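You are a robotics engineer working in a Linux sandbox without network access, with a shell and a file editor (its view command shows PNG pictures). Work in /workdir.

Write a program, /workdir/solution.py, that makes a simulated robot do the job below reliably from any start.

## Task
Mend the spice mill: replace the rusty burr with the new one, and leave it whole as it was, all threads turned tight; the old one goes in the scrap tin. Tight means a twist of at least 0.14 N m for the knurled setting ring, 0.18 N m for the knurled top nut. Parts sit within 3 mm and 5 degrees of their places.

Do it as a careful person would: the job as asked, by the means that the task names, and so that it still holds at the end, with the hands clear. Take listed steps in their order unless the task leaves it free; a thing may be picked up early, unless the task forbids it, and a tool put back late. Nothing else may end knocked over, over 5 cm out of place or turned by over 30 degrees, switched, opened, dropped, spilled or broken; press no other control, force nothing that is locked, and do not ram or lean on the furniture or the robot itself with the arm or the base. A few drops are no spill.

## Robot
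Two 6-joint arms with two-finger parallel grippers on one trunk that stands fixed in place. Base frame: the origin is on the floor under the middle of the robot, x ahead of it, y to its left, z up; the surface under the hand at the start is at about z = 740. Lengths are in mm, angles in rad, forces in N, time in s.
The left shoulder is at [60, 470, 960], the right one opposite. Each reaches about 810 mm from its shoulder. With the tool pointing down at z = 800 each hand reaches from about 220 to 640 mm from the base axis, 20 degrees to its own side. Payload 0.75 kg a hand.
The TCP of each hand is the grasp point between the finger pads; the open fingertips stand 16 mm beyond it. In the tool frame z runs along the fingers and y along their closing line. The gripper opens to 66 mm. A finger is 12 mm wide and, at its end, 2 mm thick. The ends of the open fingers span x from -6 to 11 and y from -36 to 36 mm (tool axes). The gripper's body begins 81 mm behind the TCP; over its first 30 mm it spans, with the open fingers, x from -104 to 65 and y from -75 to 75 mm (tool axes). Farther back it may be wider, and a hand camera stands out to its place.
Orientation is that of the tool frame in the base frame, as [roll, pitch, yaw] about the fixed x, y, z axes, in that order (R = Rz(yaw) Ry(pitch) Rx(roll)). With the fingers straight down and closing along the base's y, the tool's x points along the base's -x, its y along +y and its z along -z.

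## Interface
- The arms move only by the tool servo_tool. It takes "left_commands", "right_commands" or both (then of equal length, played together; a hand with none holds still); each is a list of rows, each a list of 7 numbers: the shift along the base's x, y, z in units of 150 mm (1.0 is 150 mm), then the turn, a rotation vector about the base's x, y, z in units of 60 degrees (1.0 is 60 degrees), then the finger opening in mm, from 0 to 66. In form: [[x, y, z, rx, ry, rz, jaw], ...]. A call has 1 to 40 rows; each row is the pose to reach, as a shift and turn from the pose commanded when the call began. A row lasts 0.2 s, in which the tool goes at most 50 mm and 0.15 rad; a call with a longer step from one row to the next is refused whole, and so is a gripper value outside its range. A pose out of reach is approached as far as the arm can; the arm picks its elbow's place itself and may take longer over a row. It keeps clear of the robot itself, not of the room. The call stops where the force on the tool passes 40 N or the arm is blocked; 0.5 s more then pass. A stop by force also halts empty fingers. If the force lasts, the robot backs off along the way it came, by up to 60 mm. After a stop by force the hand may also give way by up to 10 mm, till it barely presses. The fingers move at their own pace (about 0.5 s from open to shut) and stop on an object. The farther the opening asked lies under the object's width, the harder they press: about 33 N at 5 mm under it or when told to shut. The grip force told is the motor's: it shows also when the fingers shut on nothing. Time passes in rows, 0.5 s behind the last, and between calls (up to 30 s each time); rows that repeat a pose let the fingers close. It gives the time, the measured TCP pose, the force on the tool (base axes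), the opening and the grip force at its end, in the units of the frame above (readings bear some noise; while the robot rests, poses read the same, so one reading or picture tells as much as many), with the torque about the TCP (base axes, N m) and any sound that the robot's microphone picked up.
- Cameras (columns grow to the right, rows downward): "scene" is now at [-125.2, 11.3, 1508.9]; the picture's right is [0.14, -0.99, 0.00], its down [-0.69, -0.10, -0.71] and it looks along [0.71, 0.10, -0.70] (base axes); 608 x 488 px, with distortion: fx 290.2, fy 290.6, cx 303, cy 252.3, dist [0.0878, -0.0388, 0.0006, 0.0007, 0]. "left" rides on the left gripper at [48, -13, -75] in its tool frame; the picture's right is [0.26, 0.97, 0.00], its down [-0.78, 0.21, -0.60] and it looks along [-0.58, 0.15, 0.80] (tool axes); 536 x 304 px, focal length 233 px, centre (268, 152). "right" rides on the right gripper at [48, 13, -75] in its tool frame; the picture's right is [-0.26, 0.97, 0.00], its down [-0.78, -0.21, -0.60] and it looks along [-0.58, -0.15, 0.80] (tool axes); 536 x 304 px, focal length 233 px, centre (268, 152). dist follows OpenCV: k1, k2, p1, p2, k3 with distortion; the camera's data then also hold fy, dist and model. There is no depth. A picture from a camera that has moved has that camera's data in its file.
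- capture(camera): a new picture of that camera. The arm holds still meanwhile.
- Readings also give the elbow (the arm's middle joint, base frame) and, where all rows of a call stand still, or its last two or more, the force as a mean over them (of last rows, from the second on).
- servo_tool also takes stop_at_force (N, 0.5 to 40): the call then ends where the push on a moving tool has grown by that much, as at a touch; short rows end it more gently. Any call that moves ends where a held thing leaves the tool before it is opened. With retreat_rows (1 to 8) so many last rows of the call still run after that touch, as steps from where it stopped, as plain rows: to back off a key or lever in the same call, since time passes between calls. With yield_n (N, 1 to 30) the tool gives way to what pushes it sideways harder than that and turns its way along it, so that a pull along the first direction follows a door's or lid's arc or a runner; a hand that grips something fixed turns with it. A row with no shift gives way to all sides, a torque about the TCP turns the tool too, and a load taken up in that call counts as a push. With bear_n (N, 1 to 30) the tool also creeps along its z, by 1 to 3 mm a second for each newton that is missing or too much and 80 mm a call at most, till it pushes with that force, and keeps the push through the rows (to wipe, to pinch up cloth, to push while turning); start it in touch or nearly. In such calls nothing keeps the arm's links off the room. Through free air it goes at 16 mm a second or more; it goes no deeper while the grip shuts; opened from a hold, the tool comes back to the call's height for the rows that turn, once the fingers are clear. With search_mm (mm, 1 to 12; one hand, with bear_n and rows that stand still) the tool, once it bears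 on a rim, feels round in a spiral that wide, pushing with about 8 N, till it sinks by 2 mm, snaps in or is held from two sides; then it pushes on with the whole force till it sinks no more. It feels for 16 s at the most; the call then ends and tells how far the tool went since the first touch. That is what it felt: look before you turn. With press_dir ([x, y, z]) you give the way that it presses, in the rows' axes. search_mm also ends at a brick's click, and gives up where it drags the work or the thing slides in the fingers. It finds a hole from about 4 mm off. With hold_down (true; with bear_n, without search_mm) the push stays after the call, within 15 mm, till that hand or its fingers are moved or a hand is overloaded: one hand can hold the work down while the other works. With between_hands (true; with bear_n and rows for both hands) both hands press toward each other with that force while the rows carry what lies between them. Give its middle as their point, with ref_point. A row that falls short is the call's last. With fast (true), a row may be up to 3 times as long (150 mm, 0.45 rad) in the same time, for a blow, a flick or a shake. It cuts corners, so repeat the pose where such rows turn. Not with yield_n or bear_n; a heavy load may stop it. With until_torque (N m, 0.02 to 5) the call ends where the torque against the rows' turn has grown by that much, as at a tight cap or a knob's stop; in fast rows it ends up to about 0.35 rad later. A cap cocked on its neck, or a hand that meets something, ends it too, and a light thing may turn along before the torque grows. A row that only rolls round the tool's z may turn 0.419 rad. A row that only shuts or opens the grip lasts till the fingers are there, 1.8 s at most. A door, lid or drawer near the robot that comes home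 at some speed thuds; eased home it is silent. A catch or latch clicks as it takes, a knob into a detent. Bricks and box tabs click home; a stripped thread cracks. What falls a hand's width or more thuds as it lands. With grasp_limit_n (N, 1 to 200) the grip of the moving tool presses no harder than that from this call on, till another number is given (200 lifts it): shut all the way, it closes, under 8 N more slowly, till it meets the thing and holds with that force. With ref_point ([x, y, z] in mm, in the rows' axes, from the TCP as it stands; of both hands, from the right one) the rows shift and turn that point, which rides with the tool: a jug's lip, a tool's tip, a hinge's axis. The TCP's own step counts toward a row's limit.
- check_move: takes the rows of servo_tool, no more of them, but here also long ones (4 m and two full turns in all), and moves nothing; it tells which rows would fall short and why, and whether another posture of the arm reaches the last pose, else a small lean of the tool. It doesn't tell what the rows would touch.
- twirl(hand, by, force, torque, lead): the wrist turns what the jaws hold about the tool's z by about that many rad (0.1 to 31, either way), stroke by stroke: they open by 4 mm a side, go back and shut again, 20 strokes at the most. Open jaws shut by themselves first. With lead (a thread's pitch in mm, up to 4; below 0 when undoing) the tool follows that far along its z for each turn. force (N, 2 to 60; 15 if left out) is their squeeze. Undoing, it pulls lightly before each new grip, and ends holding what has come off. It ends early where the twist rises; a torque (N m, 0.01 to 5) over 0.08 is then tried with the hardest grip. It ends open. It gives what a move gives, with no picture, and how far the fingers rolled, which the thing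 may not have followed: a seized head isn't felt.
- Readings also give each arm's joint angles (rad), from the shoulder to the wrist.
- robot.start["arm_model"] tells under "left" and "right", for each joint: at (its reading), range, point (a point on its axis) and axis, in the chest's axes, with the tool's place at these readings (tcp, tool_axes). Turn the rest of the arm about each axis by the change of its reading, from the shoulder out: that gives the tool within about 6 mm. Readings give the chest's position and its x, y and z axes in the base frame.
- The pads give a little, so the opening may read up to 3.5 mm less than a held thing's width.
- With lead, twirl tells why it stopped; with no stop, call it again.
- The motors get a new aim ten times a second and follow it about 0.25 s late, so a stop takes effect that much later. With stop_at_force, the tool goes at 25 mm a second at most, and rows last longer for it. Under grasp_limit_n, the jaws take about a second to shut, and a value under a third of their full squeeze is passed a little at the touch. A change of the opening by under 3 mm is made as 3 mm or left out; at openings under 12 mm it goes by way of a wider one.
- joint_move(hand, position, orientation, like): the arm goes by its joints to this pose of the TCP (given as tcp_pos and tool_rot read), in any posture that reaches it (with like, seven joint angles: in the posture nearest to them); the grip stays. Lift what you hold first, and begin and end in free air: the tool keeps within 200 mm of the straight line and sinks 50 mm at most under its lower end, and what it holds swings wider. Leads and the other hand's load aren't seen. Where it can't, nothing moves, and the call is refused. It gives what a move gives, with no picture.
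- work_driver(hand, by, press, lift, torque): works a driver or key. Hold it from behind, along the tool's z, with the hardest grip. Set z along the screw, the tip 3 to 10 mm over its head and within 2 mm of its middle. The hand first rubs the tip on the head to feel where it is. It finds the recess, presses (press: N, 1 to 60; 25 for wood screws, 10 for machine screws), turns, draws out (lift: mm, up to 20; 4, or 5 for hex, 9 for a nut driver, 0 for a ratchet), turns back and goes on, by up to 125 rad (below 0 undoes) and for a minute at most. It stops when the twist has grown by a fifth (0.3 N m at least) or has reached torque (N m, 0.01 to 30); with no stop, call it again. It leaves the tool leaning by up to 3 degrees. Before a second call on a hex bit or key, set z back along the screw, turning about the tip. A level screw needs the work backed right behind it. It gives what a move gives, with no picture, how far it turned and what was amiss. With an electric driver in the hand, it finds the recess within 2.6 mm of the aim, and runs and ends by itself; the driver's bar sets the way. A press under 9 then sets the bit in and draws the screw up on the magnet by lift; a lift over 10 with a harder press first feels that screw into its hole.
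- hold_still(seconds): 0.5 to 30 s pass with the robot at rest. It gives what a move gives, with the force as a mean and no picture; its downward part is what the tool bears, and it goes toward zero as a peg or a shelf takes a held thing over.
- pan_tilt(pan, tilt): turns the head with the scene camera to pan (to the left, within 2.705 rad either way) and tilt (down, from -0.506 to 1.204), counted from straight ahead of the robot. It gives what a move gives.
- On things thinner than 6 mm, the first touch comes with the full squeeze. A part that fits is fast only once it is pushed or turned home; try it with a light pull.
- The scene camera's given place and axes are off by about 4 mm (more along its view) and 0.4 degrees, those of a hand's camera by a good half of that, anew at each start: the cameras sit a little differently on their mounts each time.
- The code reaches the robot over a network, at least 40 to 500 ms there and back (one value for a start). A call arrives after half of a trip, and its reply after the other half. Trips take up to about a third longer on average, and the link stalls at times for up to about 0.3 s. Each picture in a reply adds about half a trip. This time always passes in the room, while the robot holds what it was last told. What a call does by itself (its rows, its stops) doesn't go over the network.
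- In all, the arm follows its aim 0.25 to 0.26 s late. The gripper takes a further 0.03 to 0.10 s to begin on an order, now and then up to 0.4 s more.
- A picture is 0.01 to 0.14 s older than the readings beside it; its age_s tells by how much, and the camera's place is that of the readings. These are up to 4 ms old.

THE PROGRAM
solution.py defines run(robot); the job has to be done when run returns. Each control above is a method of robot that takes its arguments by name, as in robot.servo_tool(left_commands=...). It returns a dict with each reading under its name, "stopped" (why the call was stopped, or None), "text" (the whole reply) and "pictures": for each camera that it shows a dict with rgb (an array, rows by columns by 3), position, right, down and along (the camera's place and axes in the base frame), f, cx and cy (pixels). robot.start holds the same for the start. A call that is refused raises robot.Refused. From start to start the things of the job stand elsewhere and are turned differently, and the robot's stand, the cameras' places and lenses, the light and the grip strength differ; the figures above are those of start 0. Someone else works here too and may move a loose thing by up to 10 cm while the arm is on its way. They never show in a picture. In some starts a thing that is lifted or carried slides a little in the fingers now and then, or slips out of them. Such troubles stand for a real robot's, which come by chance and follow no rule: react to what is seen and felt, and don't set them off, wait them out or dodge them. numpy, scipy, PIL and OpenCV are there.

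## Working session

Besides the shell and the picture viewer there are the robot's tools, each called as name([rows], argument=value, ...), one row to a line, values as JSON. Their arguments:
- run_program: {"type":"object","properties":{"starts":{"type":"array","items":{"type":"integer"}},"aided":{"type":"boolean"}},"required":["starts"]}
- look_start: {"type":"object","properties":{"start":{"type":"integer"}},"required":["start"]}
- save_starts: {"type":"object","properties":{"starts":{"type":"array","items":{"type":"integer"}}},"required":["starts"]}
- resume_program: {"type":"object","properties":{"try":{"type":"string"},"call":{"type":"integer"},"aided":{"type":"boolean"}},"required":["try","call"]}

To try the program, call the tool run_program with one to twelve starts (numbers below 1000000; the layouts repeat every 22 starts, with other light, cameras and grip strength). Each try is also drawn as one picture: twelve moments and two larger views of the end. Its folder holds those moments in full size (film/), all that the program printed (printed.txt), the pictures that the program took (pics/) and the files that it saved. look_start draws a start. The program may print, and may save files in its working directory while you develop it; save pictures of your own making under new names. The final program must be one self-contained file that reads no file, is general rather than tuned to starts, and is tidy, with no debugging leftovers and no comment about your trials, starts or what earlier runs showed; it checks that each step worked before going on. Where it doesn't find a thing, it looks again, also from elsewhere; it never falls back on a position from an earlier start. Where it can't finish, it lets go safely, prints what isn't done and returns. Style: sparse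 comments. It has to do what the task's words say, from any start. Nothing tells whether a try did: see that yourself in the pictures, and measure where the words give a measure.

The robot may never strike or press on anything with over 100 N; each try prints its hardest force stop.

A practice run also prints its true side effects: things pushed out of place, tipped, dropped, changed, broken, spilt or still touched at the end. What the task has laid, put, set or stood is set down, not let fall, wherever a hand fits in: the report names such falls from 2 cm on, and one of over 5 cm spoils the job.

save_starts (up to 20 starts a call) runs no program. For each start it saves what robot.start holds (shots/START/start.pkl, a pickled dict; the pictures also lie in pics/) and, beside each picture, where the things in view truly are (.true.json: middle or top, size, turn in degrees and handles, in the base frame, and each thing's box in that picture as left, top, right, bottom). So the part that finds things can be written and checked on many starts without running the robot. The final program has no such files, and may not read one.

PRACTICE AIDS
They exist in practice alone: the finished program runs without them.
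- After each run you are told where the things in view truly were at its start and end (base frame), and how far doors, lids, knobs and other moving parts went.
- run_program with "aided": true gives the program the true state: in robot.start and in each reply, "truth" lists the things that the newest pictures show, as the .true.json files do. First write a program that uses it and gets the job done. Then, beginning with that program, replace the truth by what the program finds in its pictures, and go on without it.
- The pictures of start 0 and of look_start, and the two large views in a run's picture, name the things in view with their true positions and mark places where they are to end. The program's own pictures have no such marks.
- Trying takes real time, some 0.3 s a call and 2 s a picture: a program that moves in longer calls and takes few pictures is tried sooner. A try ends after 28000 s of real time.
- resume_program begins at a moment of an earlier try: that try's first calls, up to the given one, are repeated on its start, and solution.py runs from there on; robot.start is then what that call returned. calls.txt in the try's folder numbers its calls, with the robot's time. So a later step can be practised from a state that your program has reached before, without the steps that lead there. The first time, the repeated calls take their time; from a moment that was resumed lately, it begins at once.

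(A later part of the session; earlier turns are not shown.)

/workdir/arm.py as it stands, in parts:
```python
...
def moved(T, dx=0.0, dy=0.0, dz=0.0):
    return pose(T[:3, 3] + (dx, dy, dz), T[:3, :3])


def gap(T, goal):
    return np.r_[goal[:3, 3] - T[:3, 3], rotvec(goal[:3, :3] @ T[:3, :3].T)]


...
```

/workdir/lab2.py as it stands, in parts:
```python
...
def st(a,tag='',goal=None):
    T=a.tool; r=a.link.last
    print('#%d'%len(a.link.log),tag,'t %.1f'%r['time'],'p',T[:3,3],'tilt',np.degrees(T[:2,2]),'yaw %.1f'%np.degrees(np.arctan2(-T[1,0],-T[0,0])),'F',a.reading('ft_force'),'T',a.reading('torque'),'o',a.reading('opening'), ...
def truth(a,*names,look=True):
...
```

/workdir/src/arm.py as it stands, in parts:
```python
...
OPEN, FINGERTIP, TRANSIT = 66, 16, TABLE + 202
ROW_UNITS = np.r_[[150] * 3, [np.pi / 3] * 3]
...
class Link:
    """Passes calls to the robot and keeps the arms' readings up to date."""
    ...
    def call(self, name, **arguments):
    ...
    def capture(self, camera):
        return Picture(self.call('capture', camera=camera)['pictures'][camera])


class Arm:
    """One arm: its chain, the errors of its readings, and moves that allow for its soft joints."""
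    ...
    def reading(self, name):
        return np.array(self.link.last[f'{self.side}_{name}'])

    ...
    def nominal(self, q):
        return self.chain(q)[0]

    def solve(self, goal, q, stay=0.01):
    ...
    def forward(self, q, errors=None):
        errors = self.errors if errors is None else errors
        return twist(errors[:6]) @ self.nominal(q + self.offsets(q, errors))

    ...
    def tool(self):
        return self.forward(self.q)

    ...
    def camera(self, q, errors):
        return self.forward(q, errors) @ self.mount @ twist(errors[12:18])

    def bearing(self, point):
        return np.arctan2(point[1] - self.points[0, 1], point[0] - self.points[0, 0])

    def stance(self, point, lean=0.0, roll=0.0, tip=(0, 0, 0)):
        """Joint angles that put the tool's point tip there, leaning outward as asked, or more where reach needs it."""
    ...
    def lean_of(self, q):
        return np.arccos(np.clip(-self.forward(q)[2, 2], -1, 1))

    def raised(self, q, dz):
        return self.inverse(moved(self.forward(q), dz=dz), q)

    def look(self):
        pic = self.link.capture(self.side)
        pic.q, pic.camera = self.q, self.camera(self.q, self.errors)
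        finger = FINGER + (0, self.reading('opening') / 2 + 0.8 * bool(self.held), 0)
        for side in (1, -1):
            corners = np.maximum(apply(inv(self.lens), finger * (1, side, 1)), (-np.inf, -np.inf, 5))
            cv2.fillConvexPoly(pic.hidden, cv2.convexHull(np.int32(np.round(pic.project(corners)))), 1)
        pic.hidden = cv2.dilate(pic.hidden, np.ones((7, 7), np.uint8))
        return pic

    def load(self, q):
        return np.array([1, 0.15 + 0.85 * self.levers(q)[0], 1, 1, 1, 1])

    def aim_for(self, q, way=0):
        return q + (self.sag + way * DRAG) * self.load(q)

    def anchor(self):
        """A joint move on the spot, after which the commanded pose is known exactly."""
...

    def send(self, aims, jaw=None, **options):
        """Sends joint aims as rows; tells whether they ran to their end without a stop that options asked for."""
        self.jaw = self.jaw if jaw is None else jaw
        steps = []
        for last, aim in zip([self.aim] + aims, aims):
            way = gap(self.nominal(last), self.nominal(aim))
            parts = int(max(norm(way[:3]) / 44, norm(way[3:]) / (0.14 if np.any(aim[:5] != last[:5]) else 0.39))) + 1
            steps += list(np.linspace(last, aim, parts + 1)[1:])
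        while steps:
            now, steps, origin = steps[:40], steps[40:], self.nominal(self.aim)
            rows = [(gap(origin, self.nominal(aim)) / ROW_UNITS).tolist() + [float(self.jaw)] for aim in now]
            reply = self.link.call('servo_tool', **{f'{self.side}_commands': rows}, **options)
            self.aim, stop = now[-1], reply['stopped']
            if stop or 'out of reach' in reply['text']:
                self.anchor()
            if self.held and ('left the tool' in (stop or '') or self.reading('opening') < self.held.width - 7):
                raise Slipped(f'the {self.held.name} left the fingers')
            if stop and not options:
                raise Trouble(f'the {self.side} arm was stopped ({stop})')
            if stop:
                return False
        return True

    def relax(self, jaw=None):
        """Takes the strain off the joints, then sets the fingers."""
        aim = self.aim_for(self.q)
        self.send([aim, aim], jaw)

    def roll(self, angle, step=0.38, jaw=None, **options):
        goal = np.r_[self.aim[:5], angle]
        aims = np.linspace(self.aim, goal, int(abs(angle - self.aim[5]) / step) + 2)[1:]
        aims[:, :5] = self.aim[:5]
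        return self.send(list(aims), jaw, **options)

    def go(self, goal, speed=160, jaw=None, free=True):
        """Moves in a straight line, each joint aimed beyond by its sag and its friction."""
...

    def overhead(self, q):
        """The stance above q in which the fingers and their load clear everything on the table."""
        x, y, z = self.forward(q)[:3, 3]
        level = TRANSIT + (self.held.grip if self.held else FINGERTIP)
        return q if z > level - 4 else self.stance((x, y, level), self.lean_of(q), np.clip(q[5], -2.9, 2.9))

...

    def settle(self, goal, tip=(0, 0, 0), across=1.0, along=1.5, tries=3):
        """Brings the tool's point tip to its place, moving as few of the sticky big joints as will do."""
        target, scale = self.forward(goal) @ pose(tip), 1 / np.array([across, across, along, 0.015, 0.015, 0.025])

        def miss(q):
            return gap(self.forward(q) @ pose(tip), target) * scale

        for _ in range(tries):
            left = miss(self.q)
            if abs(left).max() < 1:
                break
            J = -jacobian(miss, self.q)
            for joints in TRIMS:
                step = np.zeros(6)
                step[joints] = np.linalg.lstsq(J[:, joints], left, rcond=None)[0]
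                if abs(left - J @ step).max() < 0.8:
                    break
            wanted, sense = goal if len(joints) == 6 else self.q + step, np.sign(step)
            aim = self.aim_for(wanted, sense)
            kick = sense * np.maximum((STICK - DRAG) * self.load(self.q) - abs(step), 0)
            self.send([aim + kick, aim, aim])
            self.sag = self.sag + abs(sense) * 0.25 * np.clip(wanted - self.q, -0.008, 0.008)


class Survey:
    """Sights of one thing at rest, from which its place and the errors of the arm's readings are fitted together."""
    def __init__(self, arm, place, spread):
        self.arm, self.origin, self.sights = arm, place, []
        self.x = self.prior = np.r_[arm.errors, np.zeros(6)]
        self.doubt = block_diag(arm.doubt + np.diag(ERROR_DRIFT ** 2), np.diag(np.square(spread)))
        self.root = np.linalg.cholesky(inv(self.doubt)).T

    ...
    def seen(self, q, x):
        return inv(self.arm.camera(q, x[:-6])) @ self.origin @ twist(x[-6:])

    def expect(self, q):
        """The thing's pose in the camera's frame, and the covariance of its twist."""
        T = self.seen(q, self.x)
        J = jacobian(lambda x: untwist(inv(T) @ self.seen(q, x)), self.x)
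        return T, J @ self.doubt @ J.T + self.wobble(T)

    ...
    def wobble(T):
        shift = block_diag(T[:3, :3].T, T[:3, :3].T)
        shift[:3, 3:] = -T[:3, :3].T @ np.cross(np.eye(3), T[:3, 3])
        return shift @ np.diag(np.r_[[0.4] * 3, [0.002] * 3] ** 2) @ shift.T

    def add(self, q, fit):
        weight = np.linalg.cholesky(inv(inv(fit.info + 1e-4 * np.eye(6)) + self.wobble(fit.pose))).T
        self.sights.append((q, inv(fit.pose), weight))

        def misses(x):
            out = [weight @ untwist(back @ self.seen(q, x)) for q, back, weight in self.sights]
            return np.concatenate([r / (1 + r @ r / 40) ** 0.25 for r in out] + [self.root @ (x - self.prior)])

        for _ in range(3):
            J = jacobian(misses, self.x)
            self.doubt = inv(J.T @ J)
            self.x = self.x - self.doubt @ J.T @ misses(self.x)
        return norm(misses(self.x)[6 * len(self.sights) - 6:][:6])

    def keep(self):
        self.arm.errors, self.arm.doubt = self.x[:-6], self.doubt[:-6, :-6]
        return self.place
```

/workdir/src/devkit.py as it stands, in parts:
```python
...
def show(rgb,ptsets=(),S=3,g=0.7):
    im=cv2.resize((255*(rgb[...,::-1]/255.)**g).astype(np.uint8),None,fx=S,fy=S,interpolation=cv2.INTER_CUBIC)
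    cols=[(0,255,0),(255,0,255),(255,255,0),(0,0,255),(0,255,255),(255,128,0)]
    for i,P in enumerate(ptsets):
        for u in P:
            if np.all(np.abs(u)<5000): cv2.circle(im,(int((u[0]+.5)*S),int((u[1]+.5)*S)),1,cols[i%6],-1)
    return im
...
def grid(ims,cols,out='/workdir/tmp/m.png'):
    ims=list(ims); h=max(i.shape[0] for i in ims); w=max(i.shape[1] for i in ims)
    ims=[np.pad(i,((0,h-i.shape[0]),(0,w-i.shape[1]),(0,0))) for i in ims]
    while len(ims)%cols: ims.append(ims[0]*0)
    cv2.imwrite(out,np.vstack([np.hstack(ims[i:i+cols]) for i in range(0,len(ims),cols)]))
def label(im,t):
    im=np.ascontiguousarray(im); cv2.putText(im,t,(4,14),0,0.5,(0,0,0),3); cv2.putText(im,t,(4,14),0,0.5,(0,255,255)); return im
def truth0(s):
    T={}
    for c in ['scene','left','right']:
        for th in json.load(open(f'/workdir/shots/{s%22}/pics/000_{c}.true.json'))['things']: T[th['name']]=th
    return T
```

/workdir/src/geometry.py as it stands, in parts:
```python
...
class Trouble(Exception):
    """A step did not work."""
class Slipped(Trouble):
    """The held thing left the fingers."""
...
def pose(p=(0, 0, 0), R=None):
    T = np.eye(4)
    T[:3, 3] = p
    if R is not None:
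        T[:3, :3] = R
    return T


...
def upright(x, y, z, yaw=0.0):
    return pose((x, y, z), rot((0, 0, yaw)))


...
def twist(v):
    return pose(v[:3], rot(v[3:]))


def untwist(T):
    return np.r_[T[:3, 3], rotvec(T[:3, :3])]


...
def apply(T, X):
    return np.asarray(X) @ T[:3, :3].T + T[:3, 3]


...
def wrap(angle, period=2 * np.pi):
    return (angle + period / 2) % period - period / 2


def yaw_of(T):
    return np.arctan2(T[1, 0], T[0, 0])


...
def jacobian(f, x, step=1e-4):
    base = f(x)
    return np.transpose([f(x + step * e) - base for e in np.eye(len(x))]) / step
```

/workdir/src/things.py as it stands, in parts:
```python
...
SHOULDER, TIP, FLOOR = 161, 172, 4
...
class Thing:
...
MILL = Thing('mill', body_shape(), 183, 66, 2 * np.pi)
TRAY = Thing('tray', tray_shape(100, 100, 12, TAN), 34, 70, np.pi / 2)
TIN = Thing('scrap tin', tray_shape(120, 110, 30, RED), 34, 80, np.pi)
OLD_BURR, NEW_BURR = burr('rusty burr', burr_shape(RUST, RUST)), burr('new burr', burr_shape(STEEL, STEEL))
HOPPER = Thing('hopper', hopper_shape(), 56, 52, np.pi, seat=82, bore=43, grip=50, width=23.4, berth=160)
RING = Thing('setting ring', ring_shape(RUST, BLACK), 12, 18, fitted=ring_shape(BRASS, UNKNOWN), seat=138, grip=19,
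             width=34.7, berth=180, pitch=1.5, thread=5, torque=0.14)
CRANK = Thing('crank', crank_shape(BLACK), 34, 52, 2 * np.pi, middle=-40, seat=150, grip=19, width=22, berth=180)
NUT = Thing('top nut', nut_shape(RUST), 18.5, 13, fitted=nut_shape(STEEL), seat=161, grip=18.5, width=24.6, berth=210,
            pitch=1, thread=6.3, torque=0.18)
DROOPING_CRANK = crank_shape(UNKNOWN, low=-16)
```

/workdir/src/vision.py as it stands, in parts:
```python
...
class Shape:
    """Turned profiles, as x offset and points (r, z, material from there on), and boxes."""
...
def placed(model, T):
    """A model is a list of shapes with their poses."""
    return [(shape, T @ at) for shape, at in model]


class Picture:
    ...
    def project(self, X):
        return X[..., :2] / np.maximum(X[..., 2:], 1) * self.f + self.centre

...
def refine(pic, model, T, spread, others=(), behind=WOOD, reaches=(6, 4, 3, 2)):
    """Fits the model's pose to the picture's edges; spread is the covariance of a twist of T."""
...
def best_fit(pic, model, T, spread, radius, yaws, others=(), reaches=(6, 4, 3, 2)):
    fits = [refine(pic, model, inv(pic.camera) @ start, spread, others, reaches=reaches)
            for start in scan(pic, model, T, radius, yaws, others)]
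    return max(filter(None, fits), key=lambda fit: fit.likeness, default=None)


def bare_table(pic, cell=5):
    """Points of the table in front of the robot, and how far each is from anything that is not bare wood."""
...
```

View /workdir/tmp/m.png

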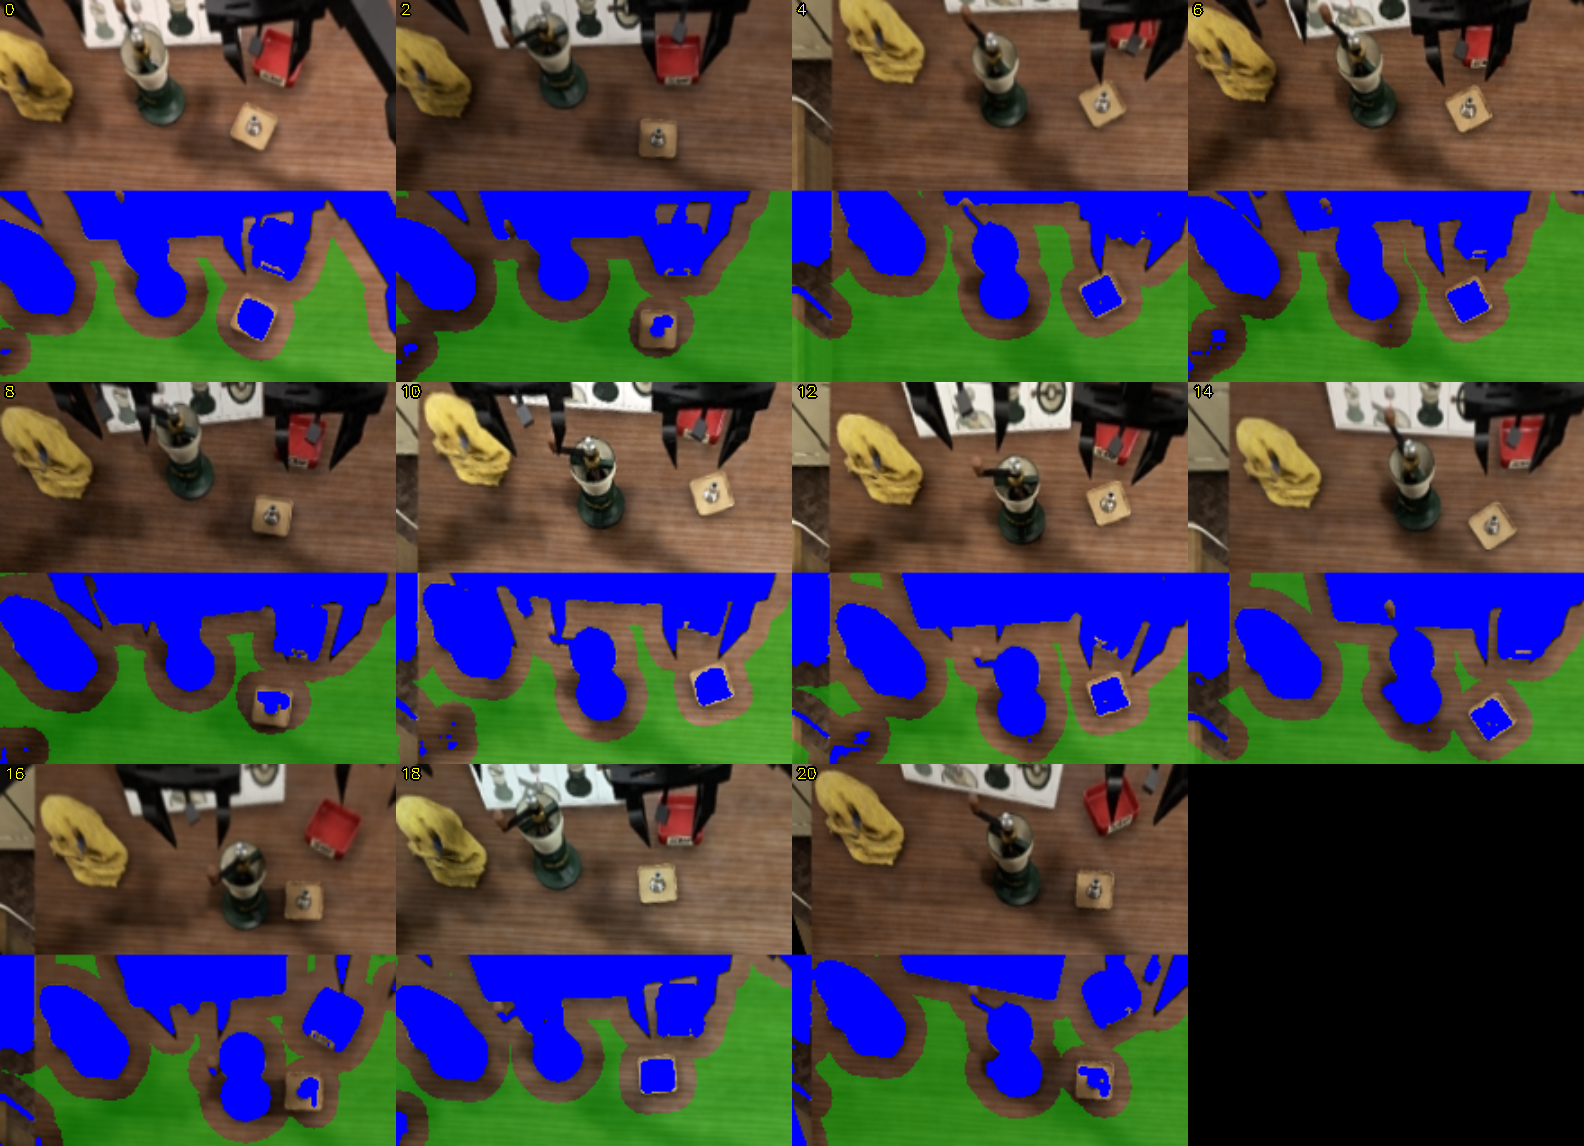

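```bash
cd /workdir/src; python3 - <<'E'
s=open('arm.py').read()
s=s.replace("""        pic.q, pic.camera = self.q, self.camera(self.q, self.errors)
""","""        pic.q = self.solve(pic.camera @ inv(self.mount), self.q, stay=3e3)
        pic.camera = self.camera(pic.q, self.errors)
""")
a=s.index("    def send("); b=s.index("    def roll(")
s=s[:a]+'''    def send(self, aims, jaw=None, **options):
        """Sends joint aims as rows and then sets the fingers; tells whether none of the options' stops came."""
        steps = []
        for last, aim in zip([self.aim] + aims, aims):
            way = gap(self.nominal(last), self.nominal(aim))
            parts = int(max(norm(way[:3]) / 44, norm(way[3:]) / (0.14 if np.any(aim[:5] != last[:5]) else 0.39))) + 1
            steps += [(step, self.jaw) for step in np.linspace(last, aim, parts + 1)[1:]]
        if jaw not in (None, self.jaw):
            steps.append((aims[-1], jaw))
        while steps:
            now, steps, origin = steps[:40], steps[40:], self.nominal(self.aim)
            rows = [(gap(origin, self.nominal(aim)) / ROW_UNITS).tolist() + [float(width)] for aim, width in now]
            reply = self.link.call('servo_tool', **{f'{self.side}_commands': rows}, **options)
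            (self.aim, self.jaw), stop = now[-1], reply['stopped']
            if stop or 'out of reach' in reply['text']:
                self.anchor()
            if self.held and ('left the tool' in (stop or '') or self.reading('opening') < self.held.width - 7):
                raise Slipped(f'the {self.held.name} left the fingers')
            if stop and not options:
                raise Trouble(f'the {self.side} arm was stopped ({stop})')
            if stop:
                return False
        return True

    def relax(self, jaw=None):
        """Takes the strain off the joints, then sets the fingers."""
        self.send([self.aim_for(self.q)], jaw)

'''+s[b:]
a=s.index("    def roll("); b=s.index("    def go(")
s=s[:a]+'''    def roll(self, angle, step=0.38, **options):
        angles = np.linspace(self.aim[5], angle, int(abs(angle - self.aim[5]) / step) + 2)[1:]
        return self.send([np.r_[self.aim[:5], angle] for angle in angles], **options)

'''+s[b:]
a=s.index("    def overhead("); b=s.index("    def settle(")
s=s[:a]+'''    def overhead(self, q, level):
        """The stance above q in which the fingers and their load stay above the level."""
        x, y, z = self.forward(q)[:3, 3]
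        level += self.held.grip if self.held else FINGERTIP
        return q if z > level - 4 else self.stance((x, y, level), self.lean_of(q) - 0.02, np.clip(q[5], -2.9, 2.9))

    def rise(self, level=TRANSIT):
        above = self.overhead(self.q, level)
        if above is not self.q:
            self.go(above)

    def travel(self, goal, level=TRANSIT, jaw=None):
        """Goes up to the level, across, and down to the goal."""
        self.rise(level)
        above = self.overhead(goal, level)
        if abs(above[5] - self.q[5]) > 1.5 and not self.held:
            self.roll(above[5])
        self.go(above, 200, jaw)
        if above is not goal:
            self.go(goal, 120)

'''+s[b:]
a=s.index("    def add(")
s=s[:a]+'''    def add(self, q, fit):
        """Takes the sight in, unless it contradicts what is known."""
        weight = np.linalg.cholesky(inv(inv(fit.info + 1e-4 * np.eye(6)) + self.wobble(fit.pose))).T
        sights, x = self.sights + [(q, inv(fit.pose), weight)], self.x

        def misses(x):
            out = [weight @ untwist(back @ self.seen(q, x)) for q, back, weight in sights]
            return np.concatenate([r / (1 + r @ r / 40) ** 0.25 for r in out] + [self.root @ (x - self.prior)])

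        for _ in range(3):
            J = jacobian(misses, x)
            x = x - np.linalg.solve(J.T @ J, J.T @ misses(x))
        misfit = np.sum(misses(x) ** 2)
        if misfit > self.misfit + 60:
            return False
        self.sights, self.x, self.doubt, self.misfit = sights, x, inv(J.T @ J), misfit
        self.arm.errors, self.arm.doubt = x[:-6], self.doubt[:-6, :-6]
        return True
'''
s=s.replace("self.arm, self.origin, self.sights = arm, place, []","self.arm, self.origin, self.sights, self.misfit = arm, place, [], 0")
open('arm.py','w').write(s)
E
cat > bench.py <<'E'
from arm import *

HERE = np.eye(4)

# Views as lean, roll and the TCP's distance above the thing.
CLOSE_VIEWS = (0.1, -1.1, 55), (0.1, 1.1, 55)
ROUND_VIEWS = ((0.3, 0, 170), (0.25, 0, 70), (0.1, -1.4, 60), (0.1, -2.8, 60), (0.65, -1.0, 90), (0.65, 0.9, 90),
               (0.1, 2.4, 60), (0.1, 1.1, 55))


class Bench:
    """What is where, and the looks that tell."""

    def __init__(self, robot):
        self.link = Link(robot)
        self.left, self.right = Arm(self.link, 'left'), Arm(self.link, 'right')
        self.places = {}
        self.mounted = {part: part.seat for part in (OLD_BURR, HOPPER, RING, CRANK, NUT)}

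    def part_model(self, part, height):
        drooping = part is CRANK and self.mounted.get(NUT) != NUT.seat
        return [(DROOPING_CRANK if drooping else part.fitted or part.shape, pose((0, 0, height)))]

    def model(self, thing, without=None):
        parts = [part for part in self.mounted if part is not without] if thing is MILL else []
        return [(thing.shape, HERE)] + [entry for part in parts for entry in self.part_model(part, self.mounted[part])]

    def others(self, pic, thing, arm=None):
        """The rest of what is known to be near the camera's view, in its frame."""
        view = inv(pic.camera)
        others = [entry for other, T in self.places.items() if other is not thing and other not in self.mounted
                  and other is not (arm and arm.held) for entry in placed(self.model(other), view @ T)]
        if arm and arm.held not in (None, thing):
            others.append((arm.held.shape, inv(arm.lens) @ arm.grip))
        return others

    def rest(self, *arms):
        for arm in arms:
            goal = arm.stance(arm.points[0] * (1, 1, 0) + (280, 70, TABLE + 310))
            if norm(gap(arm.tool, arm.forward(goal))[:3]) > 30:
                arm.travel(goal)

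    def scene_search(self, thing):
        """Looks for the thing all over the table with the head's camera."""
        self.rest(self.left, self.right)
        yaws = np.arange(8) * thing.period / 8 if thing.period else (0,)
        for pan, tilt in (None, None), (-0.25, 0.85), (0.35, 0.85):
            if pan:
                self.link.call('pan_tilt', pan=pan, tilt=tilt)
            pic = self.link.capture('scene')
            fit = best_fit(pic, self.model(thing), upright(540, 60, TABLE), np.diag([8, 8, .1, .001, .001, .3]) ** 2,
                           400, yaws, self.others(pic, thing), (3, 2, 2))
            if fit and fit.likeness > 0.5:
                T = pic.camera @ fit.pose
                self.places[thing] = upright(T[0, 3], T[1, 3], TABLE, yaw_of(T))
                return
        raise Trouble(f'the {thing.name} is not to be seen')

    def view(self, arm, thing, place, lean, roll, distance):
        top = 180 if thing is MILL else thing.height
        goal = arm.stance(place[:3, 3] + (0, 0, top), lean, roll, (-15, 0, distance))
        near = norm(gap(arm.tool, place)[:2]) < 110 and thing is not MILL
        arm.travel(goal, TABLE + 45 if near else TRANSIT, None if arm.held else OPEN)
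        return arm.look()

    def sight(self, survey, thing, pic):
        T, spread = survey.expect(pic.q)
        radius, swing = 3 * np.sqrt(np.diag(spread)[[0, 5]]) + (2, 0)
        yaws = np.arange(-min(swing, thing.period / 2), min(swing, thing.period / 2) + 0.01, 0.12) if swing > 0.1 else (0,)
        fit = best_fit(pic, self.model(thing), pic.camera @ T, 4 * spread, radius, yaws,
                       self.others(pic, thing, survey.arm))
        return bool(fit) and fit.likeness > 0.4 and survey.add(pic.q, fit)

    def hand_search(self, arm, thing):
        """Looks round the thing's last known place with the hand's camera."""
        last = self.places[thing]
        yaws = np.arange(0, thing.period, 0.25) if thing.period else (0,)
        for roll in 0, 2.1, -2.1:
            pic = self.view(arm, thing, last, 0.2, roll, 230 - thing.height / 2)
            fit = best_fit(pic, self.model(thing), last, np.diag([5, 5, 3, .02, .02, .2]) ** 2, 150, yaws,
                           self.others(pic, thing))
            if fit and fit.likeness > 0.45:
                T = pic.camera @ fit.pose
                self.places[thing] = upright(T[0, 3], T[1, 3], last[2, 3], yaw_of(T))
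                return
        self.scene_search(thing)

    def locate(self, arm, thing, views, drift=6.0, swing=0.02):
        """Measures the thing's place from the views, searching for it if need be, and returns the pictures."""
        for search in self.hand_search, self.hand_search, None:
            survey = Survey(arm, self.places[thing], (drift, drift, 0.3, 0.001, 0.001, swing))
            pics, spare = [], (len(views) - 2) // 3
            for view in views:
                pic = self.view(arm, thing, survey.place, *view)
                pics += [pic] * self.sight(survey, thing, pic)
                spare -= pic not in pics
                if spare < 0 and pic not in pics:
                    break
            else:
                T = survey.place
                self.places[thing] = upright(T[0, 3], T[1, 3], self.places[thing][2, 3], yaw_of(T))
                for pic in pics:
                    pic.camera = arm.camera(pic.q, arm.errors)
                return pics
            if search:
                search(arm, thing)
                drift, swing = 10, 0.3
        raise Trouble(f'the {thing.name} could not be measured')

    def measure(self, part, pics, heights, spread, yaws=(0,), shape=None):
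        """The likeliest pose of a part on the spindle in the mill's frame, and its likeness."""
        results = []
        for height, yaw in ((height, yaw) for height in heights for yaw in yaws):
            start, fits = upright(0, 0, height, yaw), []
            for pic in pics:
                mill = inv(pic.camera) @ self.places[MILL]
                fit = refine(pic, [(shape or part.fitted or part.shape, HERE)], mill @ start, np.diag(spread) ** 2,
                             placed(self.model(MILL, without=part), mill))
                if fit:
                    fits.append(np.r_[fit.likeness, untwist(inv(mill @ start) @ fit.pose)])
            if fits:
                mean = np.mean(fits, 0)
                results.append((mean[0], start @ twist(mean[1:])))
        return max(results, key=lambda result: result[0], default=(0, HERE))

    def check_grip(self, arm):
        """Sees how the held part sits in the fingers, and returns the picture."""
        pic, part = arm.look(), arm.held
        axes = block_diag(arm.grip[:3, :3], arm.grip[:3, :3])
        spread = axes.T @ np.diag([2, 0.5, 1.5, 0.01, 0.03, 0.1 * bool(part.period) + 0.001]) ** 2 @ axes
        fits = [refine(pic, [(part.shape, HERE)], inv(arm.lens) @ moved(arm.grip, dx, 0, dz), spread,
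                       self.others(pic, part, arm)) for dx in (0, -3, 3) for dz in (0, 4)]
        fit = max(filter(None, fits), key=lambda fit: fit.likeness, default=None)
        if fit and fit.likeness > 0.3:
            arm.grip = arm.lens @ fit.pose
        return pic

    def free_spot(self, part, arms, yaw=0.0):
        """A place on the bare table, near the mill, that the arms reach; yaw counts from the first arm's bearing."""
        middles, room = bare_table(self.link.capture('scene'))
        yaws = yaw + arms[0].bearing(middles.T)
        feet = middles - part.middle * np.c_[np.cos(yaws), np.sin(yaws), 0 * yaws]
        for other, T in self.places.items():
            if other is not part and other not in self.mounted:
                room = np.minimum(room, norm(middles - apply(T, (other.middle, 0, 0)), axis=1) - other.radius)
        to_mill = norm(feet - self.places[MILL][:3, 3], axis=1)
        cost = to_mill + 3 * np.maximum(part.radius + 65 - room, 0) + 10 * np.maximum(part.berth - to_mill, 0)
        for arm in arms:
            reach = norm((feet - arm.points[0])[:, :2], axis=1)
            cost += 10 * np.maximum(abs(reach - 430) - 110 - 330 * (0.5 if arm is self.right else part.lean), 0) \
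                * ((reach > 430) | (part.lean == 0))
        cost[(room < part.radius + 25) | (middles[:, 0] < 275 + part.radius)] = np.inf
        best = cost.argmin()
        if cost[best] > 900:
            raise Trouble(f'there is no room for the {part.name}')
        return upright(*feet[best], yaws[best])
E
cat > job.py <<'E'
from bench import *

STROKE, SLACK, FAR_LEAN = 2.7, 19, 0.5


class Job(Bench):
    def steps(self):
        steps = [('find the mill, the tray and the tin', self.overview), ('find the new burr', self.find_spare),
                 ('measure the mill', self.measure_mill)]
        steps += [(f'take off the {part.name}', self.take_off, part) for part in (NUT, CRANK, RING, HOPPER, OLD_BURR)]
        steps += [('put the rusty burr in the scrap tin', self.scrap), ('fetch the new burr', self.fetch)]
        steps += [(f'fit the {part.name}', self.put_on, part) for part in (NEW_BURR, HOPPER, RING, CRANK, NUT)]
        return steps + [('set the crank straight', self.straighten)]

    def overview(self):
        for thing in MILL, TRAY, TIN:
            self.scene_search(thing)

    def find_spare(self):
        self.locate(self.right, TRAY, ROUND_VIEWS, swing=0.15)
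        self.places[NEW_BURR] = moved(self.places[TRAY], dz=FLOOR)
        self.locate(self.right, NEW_BURR, CLOSE_VIEWS)
        self.rest(self.right)

    def measure_mill(self):
        self.locate(self.left, MILL, ROUND_VIEWS, swing=1.1)
        self.places[HANDOVER] = self.free_spot(OLD_BURR, (self.left, self.right))

    # Gripping and letting go

    def roll_for(self, arm, part, place, back=None):
        """The wrist's roll for gripping a part, such that it can also be held at the pose back."""
        if not part.period:
            return 0.0
        rolls = np.array([[wrap(yaw_of(T) + flip - arm.bearing(T[:3, 3])) for T in (place, place if back is None else back)]
                          for flip in (0, np.pi)])
        return rolls[abs(rolls).max(1).argmin(), 0]

    def gripping(self, arm, part, place, roll, lean=None):
        return arm.stance(apply(place, (0, 0, part.grip - 10)), part.lean if lean is None else lean, roll, (0, 0, 10))

    def holding(self, arm, place, roll=None):
        """The stance that holds the part upright at the place, turned like it unless a roll is given."""
        mouth = (0, 0, arm.held.bore)
        if roll is None:
            turn = yaw_of(arm.tool @ arm.grip) - arm.bearing((arm.tool @ arm.grip)[:3, 3]) - arm.q[5]
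            roll = wrap(yaw_of(place) - arm.bearing(place[:3, 3]) - turn) if arm.held.period else 0.0
        return arm.stance(apply(place, mouth), arm.lean, np.clip(roll, -2.95, 2.95), apply(arm.grip, mouth))

    def shut_on(self, arm, part, place, goal):
        arm.settle(goal, (0, 0, 10))
        if norm(gap(arm.tool, arm.forward(goal))[:3]) > 6:
            raise Trouble(f'the fingers did not get round the {part.name}')
        arm.relax(jaw=0)
        if abs(arm.reading('opening') - part.width) > 3:
            raise Trouble(f'the fingers missed the {part.name}')
        arm.held, arm.grip, arm.lean = part, inv(arm.tool) @ place, arm.lean_of(goal)
        arm.grip[1, 3] = 0

    def grasp(self, arm, part, place, roll, lean=None):
        goal = self.gripping(arm, part, place, roll, lean)
        arm.travel(goal, TRANSIT if part in self.mounted else place[2, 3] + part.height + 25, part.width + SLACK)
        self.shut_on(arm, part, place, goal)

    def release(self, arm):
        part, arm.held = arm.held, None
        arm.relax(jaw=part.width + SLACK)

    def pick(self, arm, part, lean=None):
        self.rest(*(other for other in self.link.arms if other is not arm))
        roll = self.roll_for(arm, part, self.places[part], self.places[MILL])
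        self.locate(arm, part, ((0.1, roll, 200), (0.1, roll, 45)), drift=8, swing=0.08)
        self.grasp(arm, part, self.places[part], self.roll_for(arm, part, self.places[part], self.places[MILL]), lean)
        arm.rise()

    def bears(self, arm, goal):
        lag = arm.tool[2, 3] - arm.forward(goal)[2, 3]
        return lag > 3.5 or lag > 0.5 and arm.reading('ft_force')[2] > 4

    def set_down(self, arm, place):
        part = arm.held
        arm.travel(self.holding(arm, moved(place, dz=18)))
        self.check_grip(arm)
        for depth in 1, 4, 8, 12:
            goal = self.holding(arm, moved(place, dz=-depth))
            arm.go(goal, 25, free=False)
            if self.bears(arm, goal):
                break
        T = arm.tool @ arm.grip
        if abs(T[2, 3] - place[2, 3]) > 10:
            raise Trouble(f'the {part.name} did not come to rest where it should')
        self.places[part] = upright(T[0, 3], T[1, 3], place[2, 3], yaw_of(T))
        self.release(arm)
        self.locate(arm, part, ((arm.lean, arm.q[5], 45),), drift=3, swing=0.05)

    def lay_aside(self, arm):
        part, T = arm.held, arm.tool @ arm.grip
        arms = [arm]
        if part in (OLD_BURR, NEW_BURR):
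            self.places.pop(HANDOVER, None)
            arms = self.link.arms
        self.set_down(arm, self.free_spot(part, arms, yaw_of(T) - arm.bearing(T[:3, 3])))

    # Work at the mill

    def on_mill(self, height):
        return moved(self.places[MILL], dz=height)

    def height(self, arm):
        return apply(arm.tool @ arm.grip, (0, 0, 0))[2] - TABLE

    def regrip(self, part, roll):
        self.release(self.left)
        self.left.roll(roll)
        place = self.on_mill(self.mounted[part])
        self.shut_on(self.left, part, place, self.gripping(self.left, part, place, roll))

    def comes_loose(self):
        """Pulls lightly at the held part, and goes back if it stays."""
        arm = self.left
        aim, z = arm.aim, arm.tool[2, 3]
        arm.go(arm.raised(arm.q, 7), 20, free=False)
        if arm.tool[2, 3] > z + 3.5:
            return True
        arm.send([aim])
        return False

    def unscrew(self, part):
        arm, top = self.left, part.seat + part.thread
        self.grasp(arm, part, self.on_mill(self.mounted[part]), -STROKE)
        for _ in range(16):
            arm.roll(STROKE)
            self.mounted[part] = min(self.mounted[part] + part.pitch * STROKE / np.pi, top)
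            if self.mounted[part] == top and self.comes_loose():
                return
            self.regrip(part, -STROKE)
        raise Trouble(f'the {part.name} does not come loose')

    def lift_off(self):
        arm = self.left
        part = arm.held
        arm.go(self.holding(arm, self.on_mill(TIP - part.bore + 10), arm.q[5]), 70, free=False)
        self.mounted.pop(part, None)
        self.places[part] = self.places[MILL]
        arm.rise()

    def take_off(self, part):
        arm = self.left
        if part in self.mounted:
            self.locate(arm, MILL, CLOSE_VIEWS[::-1], drift=3)
            if part.pitch:
                self.unscrew(part)
            else:
                place = self.on_mill(self.mounted[part])
                self.grasp(arm, part, place, self.roll_for(arm, part, place))
            self.lift_off()
            self.lay_aside(arm)

    def scrap(self):
        arm = self.right
        self.scene_search(TIN)
        self.locate(arm, TIN, ((FAR_LEAN, 0, 190), (FAR_LEAN, 0, 90)), drift=10, swing=0.15)
        self.pick(arm, OLD_BURR, FAR_LEAN)
        self.set_down(arm, moved(self.places[TIN], dz=FLOOR))

    def fetch(self):
        self.pick(self.right, NEW_BURR, FAR_LEAN)
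        self.lay_aside(self.right)
        self.rest(self.right)
        self.locate(self.left, MILL, CLOSE_VIEWS, drift=3)

    def thread_on(self):
        """Lowers the held part over the spindle's tip and past its shoulder."""
        arm = self.left
        part, roll = arm.held, STROKE if arm.held.pitch else None
        entry, rest = TIP - part.bore, part.seat + part.thread
        ledge = entry if part is NUT else SHOULDER - part.bore

        def at(height):
            return self.holding(arm, self.on_mill(height), roll)

        arm.travel(at(entry + 30))
        self.check_grip(arm)
        arm.go(at(entry + 5), 60)
        arm.settle(at(entry + 5), apply(arm.grip, (0, 0, part.bore)), across=0.8, along=2.5)
        self.mounted[part] = rest
        if part is not NUT:
            arm.go(at(ledge + 4), 20, free=False)
        arm.go(at(ledge - 10), 20, free=False)
        for _ in range(3):
            if self.height(arm) < ledge - (3 if part is NUT else 5.5):
                break
            arm.send([arm.aim] * 3, bear_n=6, search_mm=4, press_dir=[0, 0, -1])
        else:
            raise Trouble(f'the {part.name} does not go on the spindle')
        arm.go(at(rest - 5), 50, free=False)
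        if abs(self.height(arm) - rest + 1) > 4:
            raise Trouble(f'the {part.name} does not reach its seat')

    def screw_down(self, part):
        arm = self.left
        arm.roll(-STROKE, 0.3)
        if self.comes_loose():
            raise Trouble(f'the {part.name} has not caught its thread')
        free, turned_from = [], STROKE
        for _ in range(16):
            self.mounted[part] = max(self.mounted[part] - part.pitch * (turned_from - arm.q[5]) / 2 / np.pi, part.seat)
            if arm.q[5] < -1.2:
                self.regrip(part, STROKE)
            turned_from = arm.q[5]
            if arm.roll(-STROKE, 0.3, until_torque=0.1):
                free.append(float(arm.reading('torque')[2]))
            elif self.tighten(part, np.clip(np.mean(free or [0.07]), 0.04, 0.1)):
                self.mounted[part] = part.seat
                return
        raise Trouble(f'the {part.name} does not get tight')

    def tighten(self, part, friction):
        """Turns on in small steps till the twist is safely over what is asked."""
        arm, twists = self.left, [0]
        if arm.q[5] < -1.2:
            self.regrip(part, STROKE)
        for _ in range(12):
            arm.roll(arm.aim[5] - 0.11)
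            twists.append(arm.reading('torque')[2] - friction)
            if np.mean(twists[-2:]) > part.torque + 0.07:
                return True
        return np.mean(sorted(twists)[-3:]) > part.torque + 0.02

    def put_on(self, part):
        arm = self.left
        self.pick(arm, part)
        self.thread_on()
        if part.pitch:
            self.screw_down(part)
        self.release(arm)
        pics = self.locate(arm, MILL, CLOSE_VIEWS, drift=3)
        likeness, T = self.measure(part, pics, (part.seat, part.seat + 6), (0.5, 0.5, 4, 0.02, 0.02, 0.05))

    def straighten(self):
        arm = self.left
        for _ in range(4):
            pics = self.locate(arm, MILL, CLOSE_VIEWS, drift=3, swing=0.002)
            _, T = self.measure(CRANK, pics, (CRANK.seat,), (0.3, 0.3, 0.5, 0.005, 0.005, 0.08), (-0.08, 0, 0.08))
            if abs(yaw_of(T)) < 0.035:
                return
            knob = self.on_mill(CRANK.seat) @ upright(0, 0, 0, -0.2 * yaw_of(T)) @ pose((-80, 0, 24))
            goal = arm.stance(knob[:3, 3], 0, self.roll_for(arm, CRANK, knob), (0, 0, 10))
            arm.travel(goal, jaw=52)
            arm.settle(goal, (0, 0, 10))
            arm.relax(jaw=0)
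            arm.relax(jaw=52)

    def recover(self):
        pass

    def work(self, first=0):
        for name, step, *arguments in self.steps()[first:]:
            print(name)
            step(*arguments)
        self.rest(self.left, self.right)


def run(robot):
    Job(robot).work()
E
python3 - <<'E'
s=open('/workdir/src/things.py').read()
s=s.replace("DROOPING_CRANK =","HANDOVER = Thing('spot for handing over', Shape(), 0, 23)\nDROOPING_CRANK =")
open('/workdir/src/things.py','w').write(s)
E
cat > _t2.py <<'E'
from devkit import *
from job import *
# spot planning on all layouts
class R: 
    class Refused(Exception): pass
ims=[]
for s in range(22):
    st=pickle.load(open(f'/workdir/shots/{s}/start.pkl','rb')); r=R(); r.start=st; tr=truth0(s)
    r.capture=lambda camera:st
    J=Job(r); P=lambda n:upright(*(tr[n].get('centre') or tr[n]['top'])[:2],740,np.radians(tr[n]['yaw']))
    J.places={MILL:P('spice mill body'),TRAY:P('spare part tray'),TIN:P('scrap tin')}; J.mounted={}
    J.places[HANDOVER]=J.free_spot(OLD_BURR,(J.left,J.right)); out='%2d '%s
    for p in NUT,CRANK,RING,HOPPER:
        J.places[p]=J.free_spot(p,[J.left],yaw_of(J.places[MILL])-J.left.bearing(J.places[MILL][:3,3]))
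    for p in HANDOVER,NUT,CRANK,RING,HOPPER:
        T=J.places[p]; q=J.gripping(J.left,OLD_BURR if p is HANDOVER else p,T,0)
        out+='| %s (%3.0f %3.0f) m%3.0f r%3.0f l%.2f '%(p.name[:4],*T[:2,3],norm(gap(T,J.places[MILL])[:2]),norm(T[:2,3]-(60,470)),J.left.lean_of(q))
        if p is HANDOVER: out+='R%.2f '%J.right.lean_of(J.gripping(J.right,OLD_BURR,T,0,0.5))
    out+=' tin %.2f'%J.right.lean_of(J.gripping(J.right,OLD_BURR,J.places[TIN],0,0.5))
    print(out)
    pic=Picture(st['pictures']['scene']); pts=[]
    for p in HANDOVER,NUT,CRANK,RING,HOPPER:
        t=np.linspace(0,6.28,30); pts.append(pic.project(apply(inv(pic.camera)@J.places[p],np.c_[p.middle+p.radius*np.cos(t),p.radius*np.sin(t),0*t])))
    ims.append(label(show(pic.rgb,pts,1)[190:400,90:420],str(s)))
grid(ims,5)
E
python3 _t2.py
```

```text
 0 | spot (385 155) m154 r453 l0.20 R0.60 | top  (415 430) m210 r357 l0.00 | cran (308 266) m205 r321 l0.00 | sett (565 415) m180 r508 l0.00 | hopp (380 515) m302 r323 l0.00  tin 0.50
 1 | spot (305 135) m156 r415 l0.20 R0.50 | top  (330 265) m210 r339 l0.00 | cran (477 277) m181 r460 l0.00 | sett (295  15) m181 r512 l0.00 | hopp (585 345) m280 r540 l0.00  tin 0.50
 2 | spot (430 130) m154 r502 l0.20 R0.60 | top  (400 380) m210 r352 l0.00 | cran (366 217) m181 r397 l0.00 | sett (490 405) m184 r435 l0.00 | hopp (585 385) m160 r532 l0.00  tin 0.50
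 3 | spot (320 175) m154 r393 l0.20 R0.55 | top  (485 310) m210 r454 l0.00 | cran (352 270) m198 r354 l0.00 | sett (555 255) m182 r540 l0.00 | hopp (425 435) m334 r367 l0.00  tin 0.60
 4 | spot (345 115) m154 r455 l0.20 R0.50 | top  (495 325) m210 r459 l0.00 | cran (353 226) m183 r381 l0.00 | sett (340  10) m191 r539 l0.00 | hopp (560 260) m157 r542 l0.00  tin 0.50Traceback (most recent call last):
  File "/workdir/src/_t2.py", line 18, in <module>
    if p is HANDOVER: out+='R%.2f '%J.right.lean_of(J.gripping(J.right,OLD_BURR,T,0,0.5))
                                                    ~~~~~~~~~~^^^^^^^^^^^^^^^^^^^^^^^^^^
  File "/workdir/src/job.py", line 40, in gripping
    return arm.stance(apply(place, (0, 0, part.grip - 10)), part.lean if lean is None else lean, roll, (0, 0, 10))
           ~~~~~~~~~~^^^^^^^^^^^^^^^^^^^^^^^^^^^^^^^^^^^^^^^^^^^^^^^^^^^^^^^^^^^^^^^^^^^^^^^^^^^^^^^^^^^^^^^^^^^^^
  File "/workdir/src/arm.py", line 134, in stance
    raise Trouble(f'the {self.side} arm does not reach {np.round(point)}')
geometry.Trouble: the right arm does not reach [305. -25. 769.]
```

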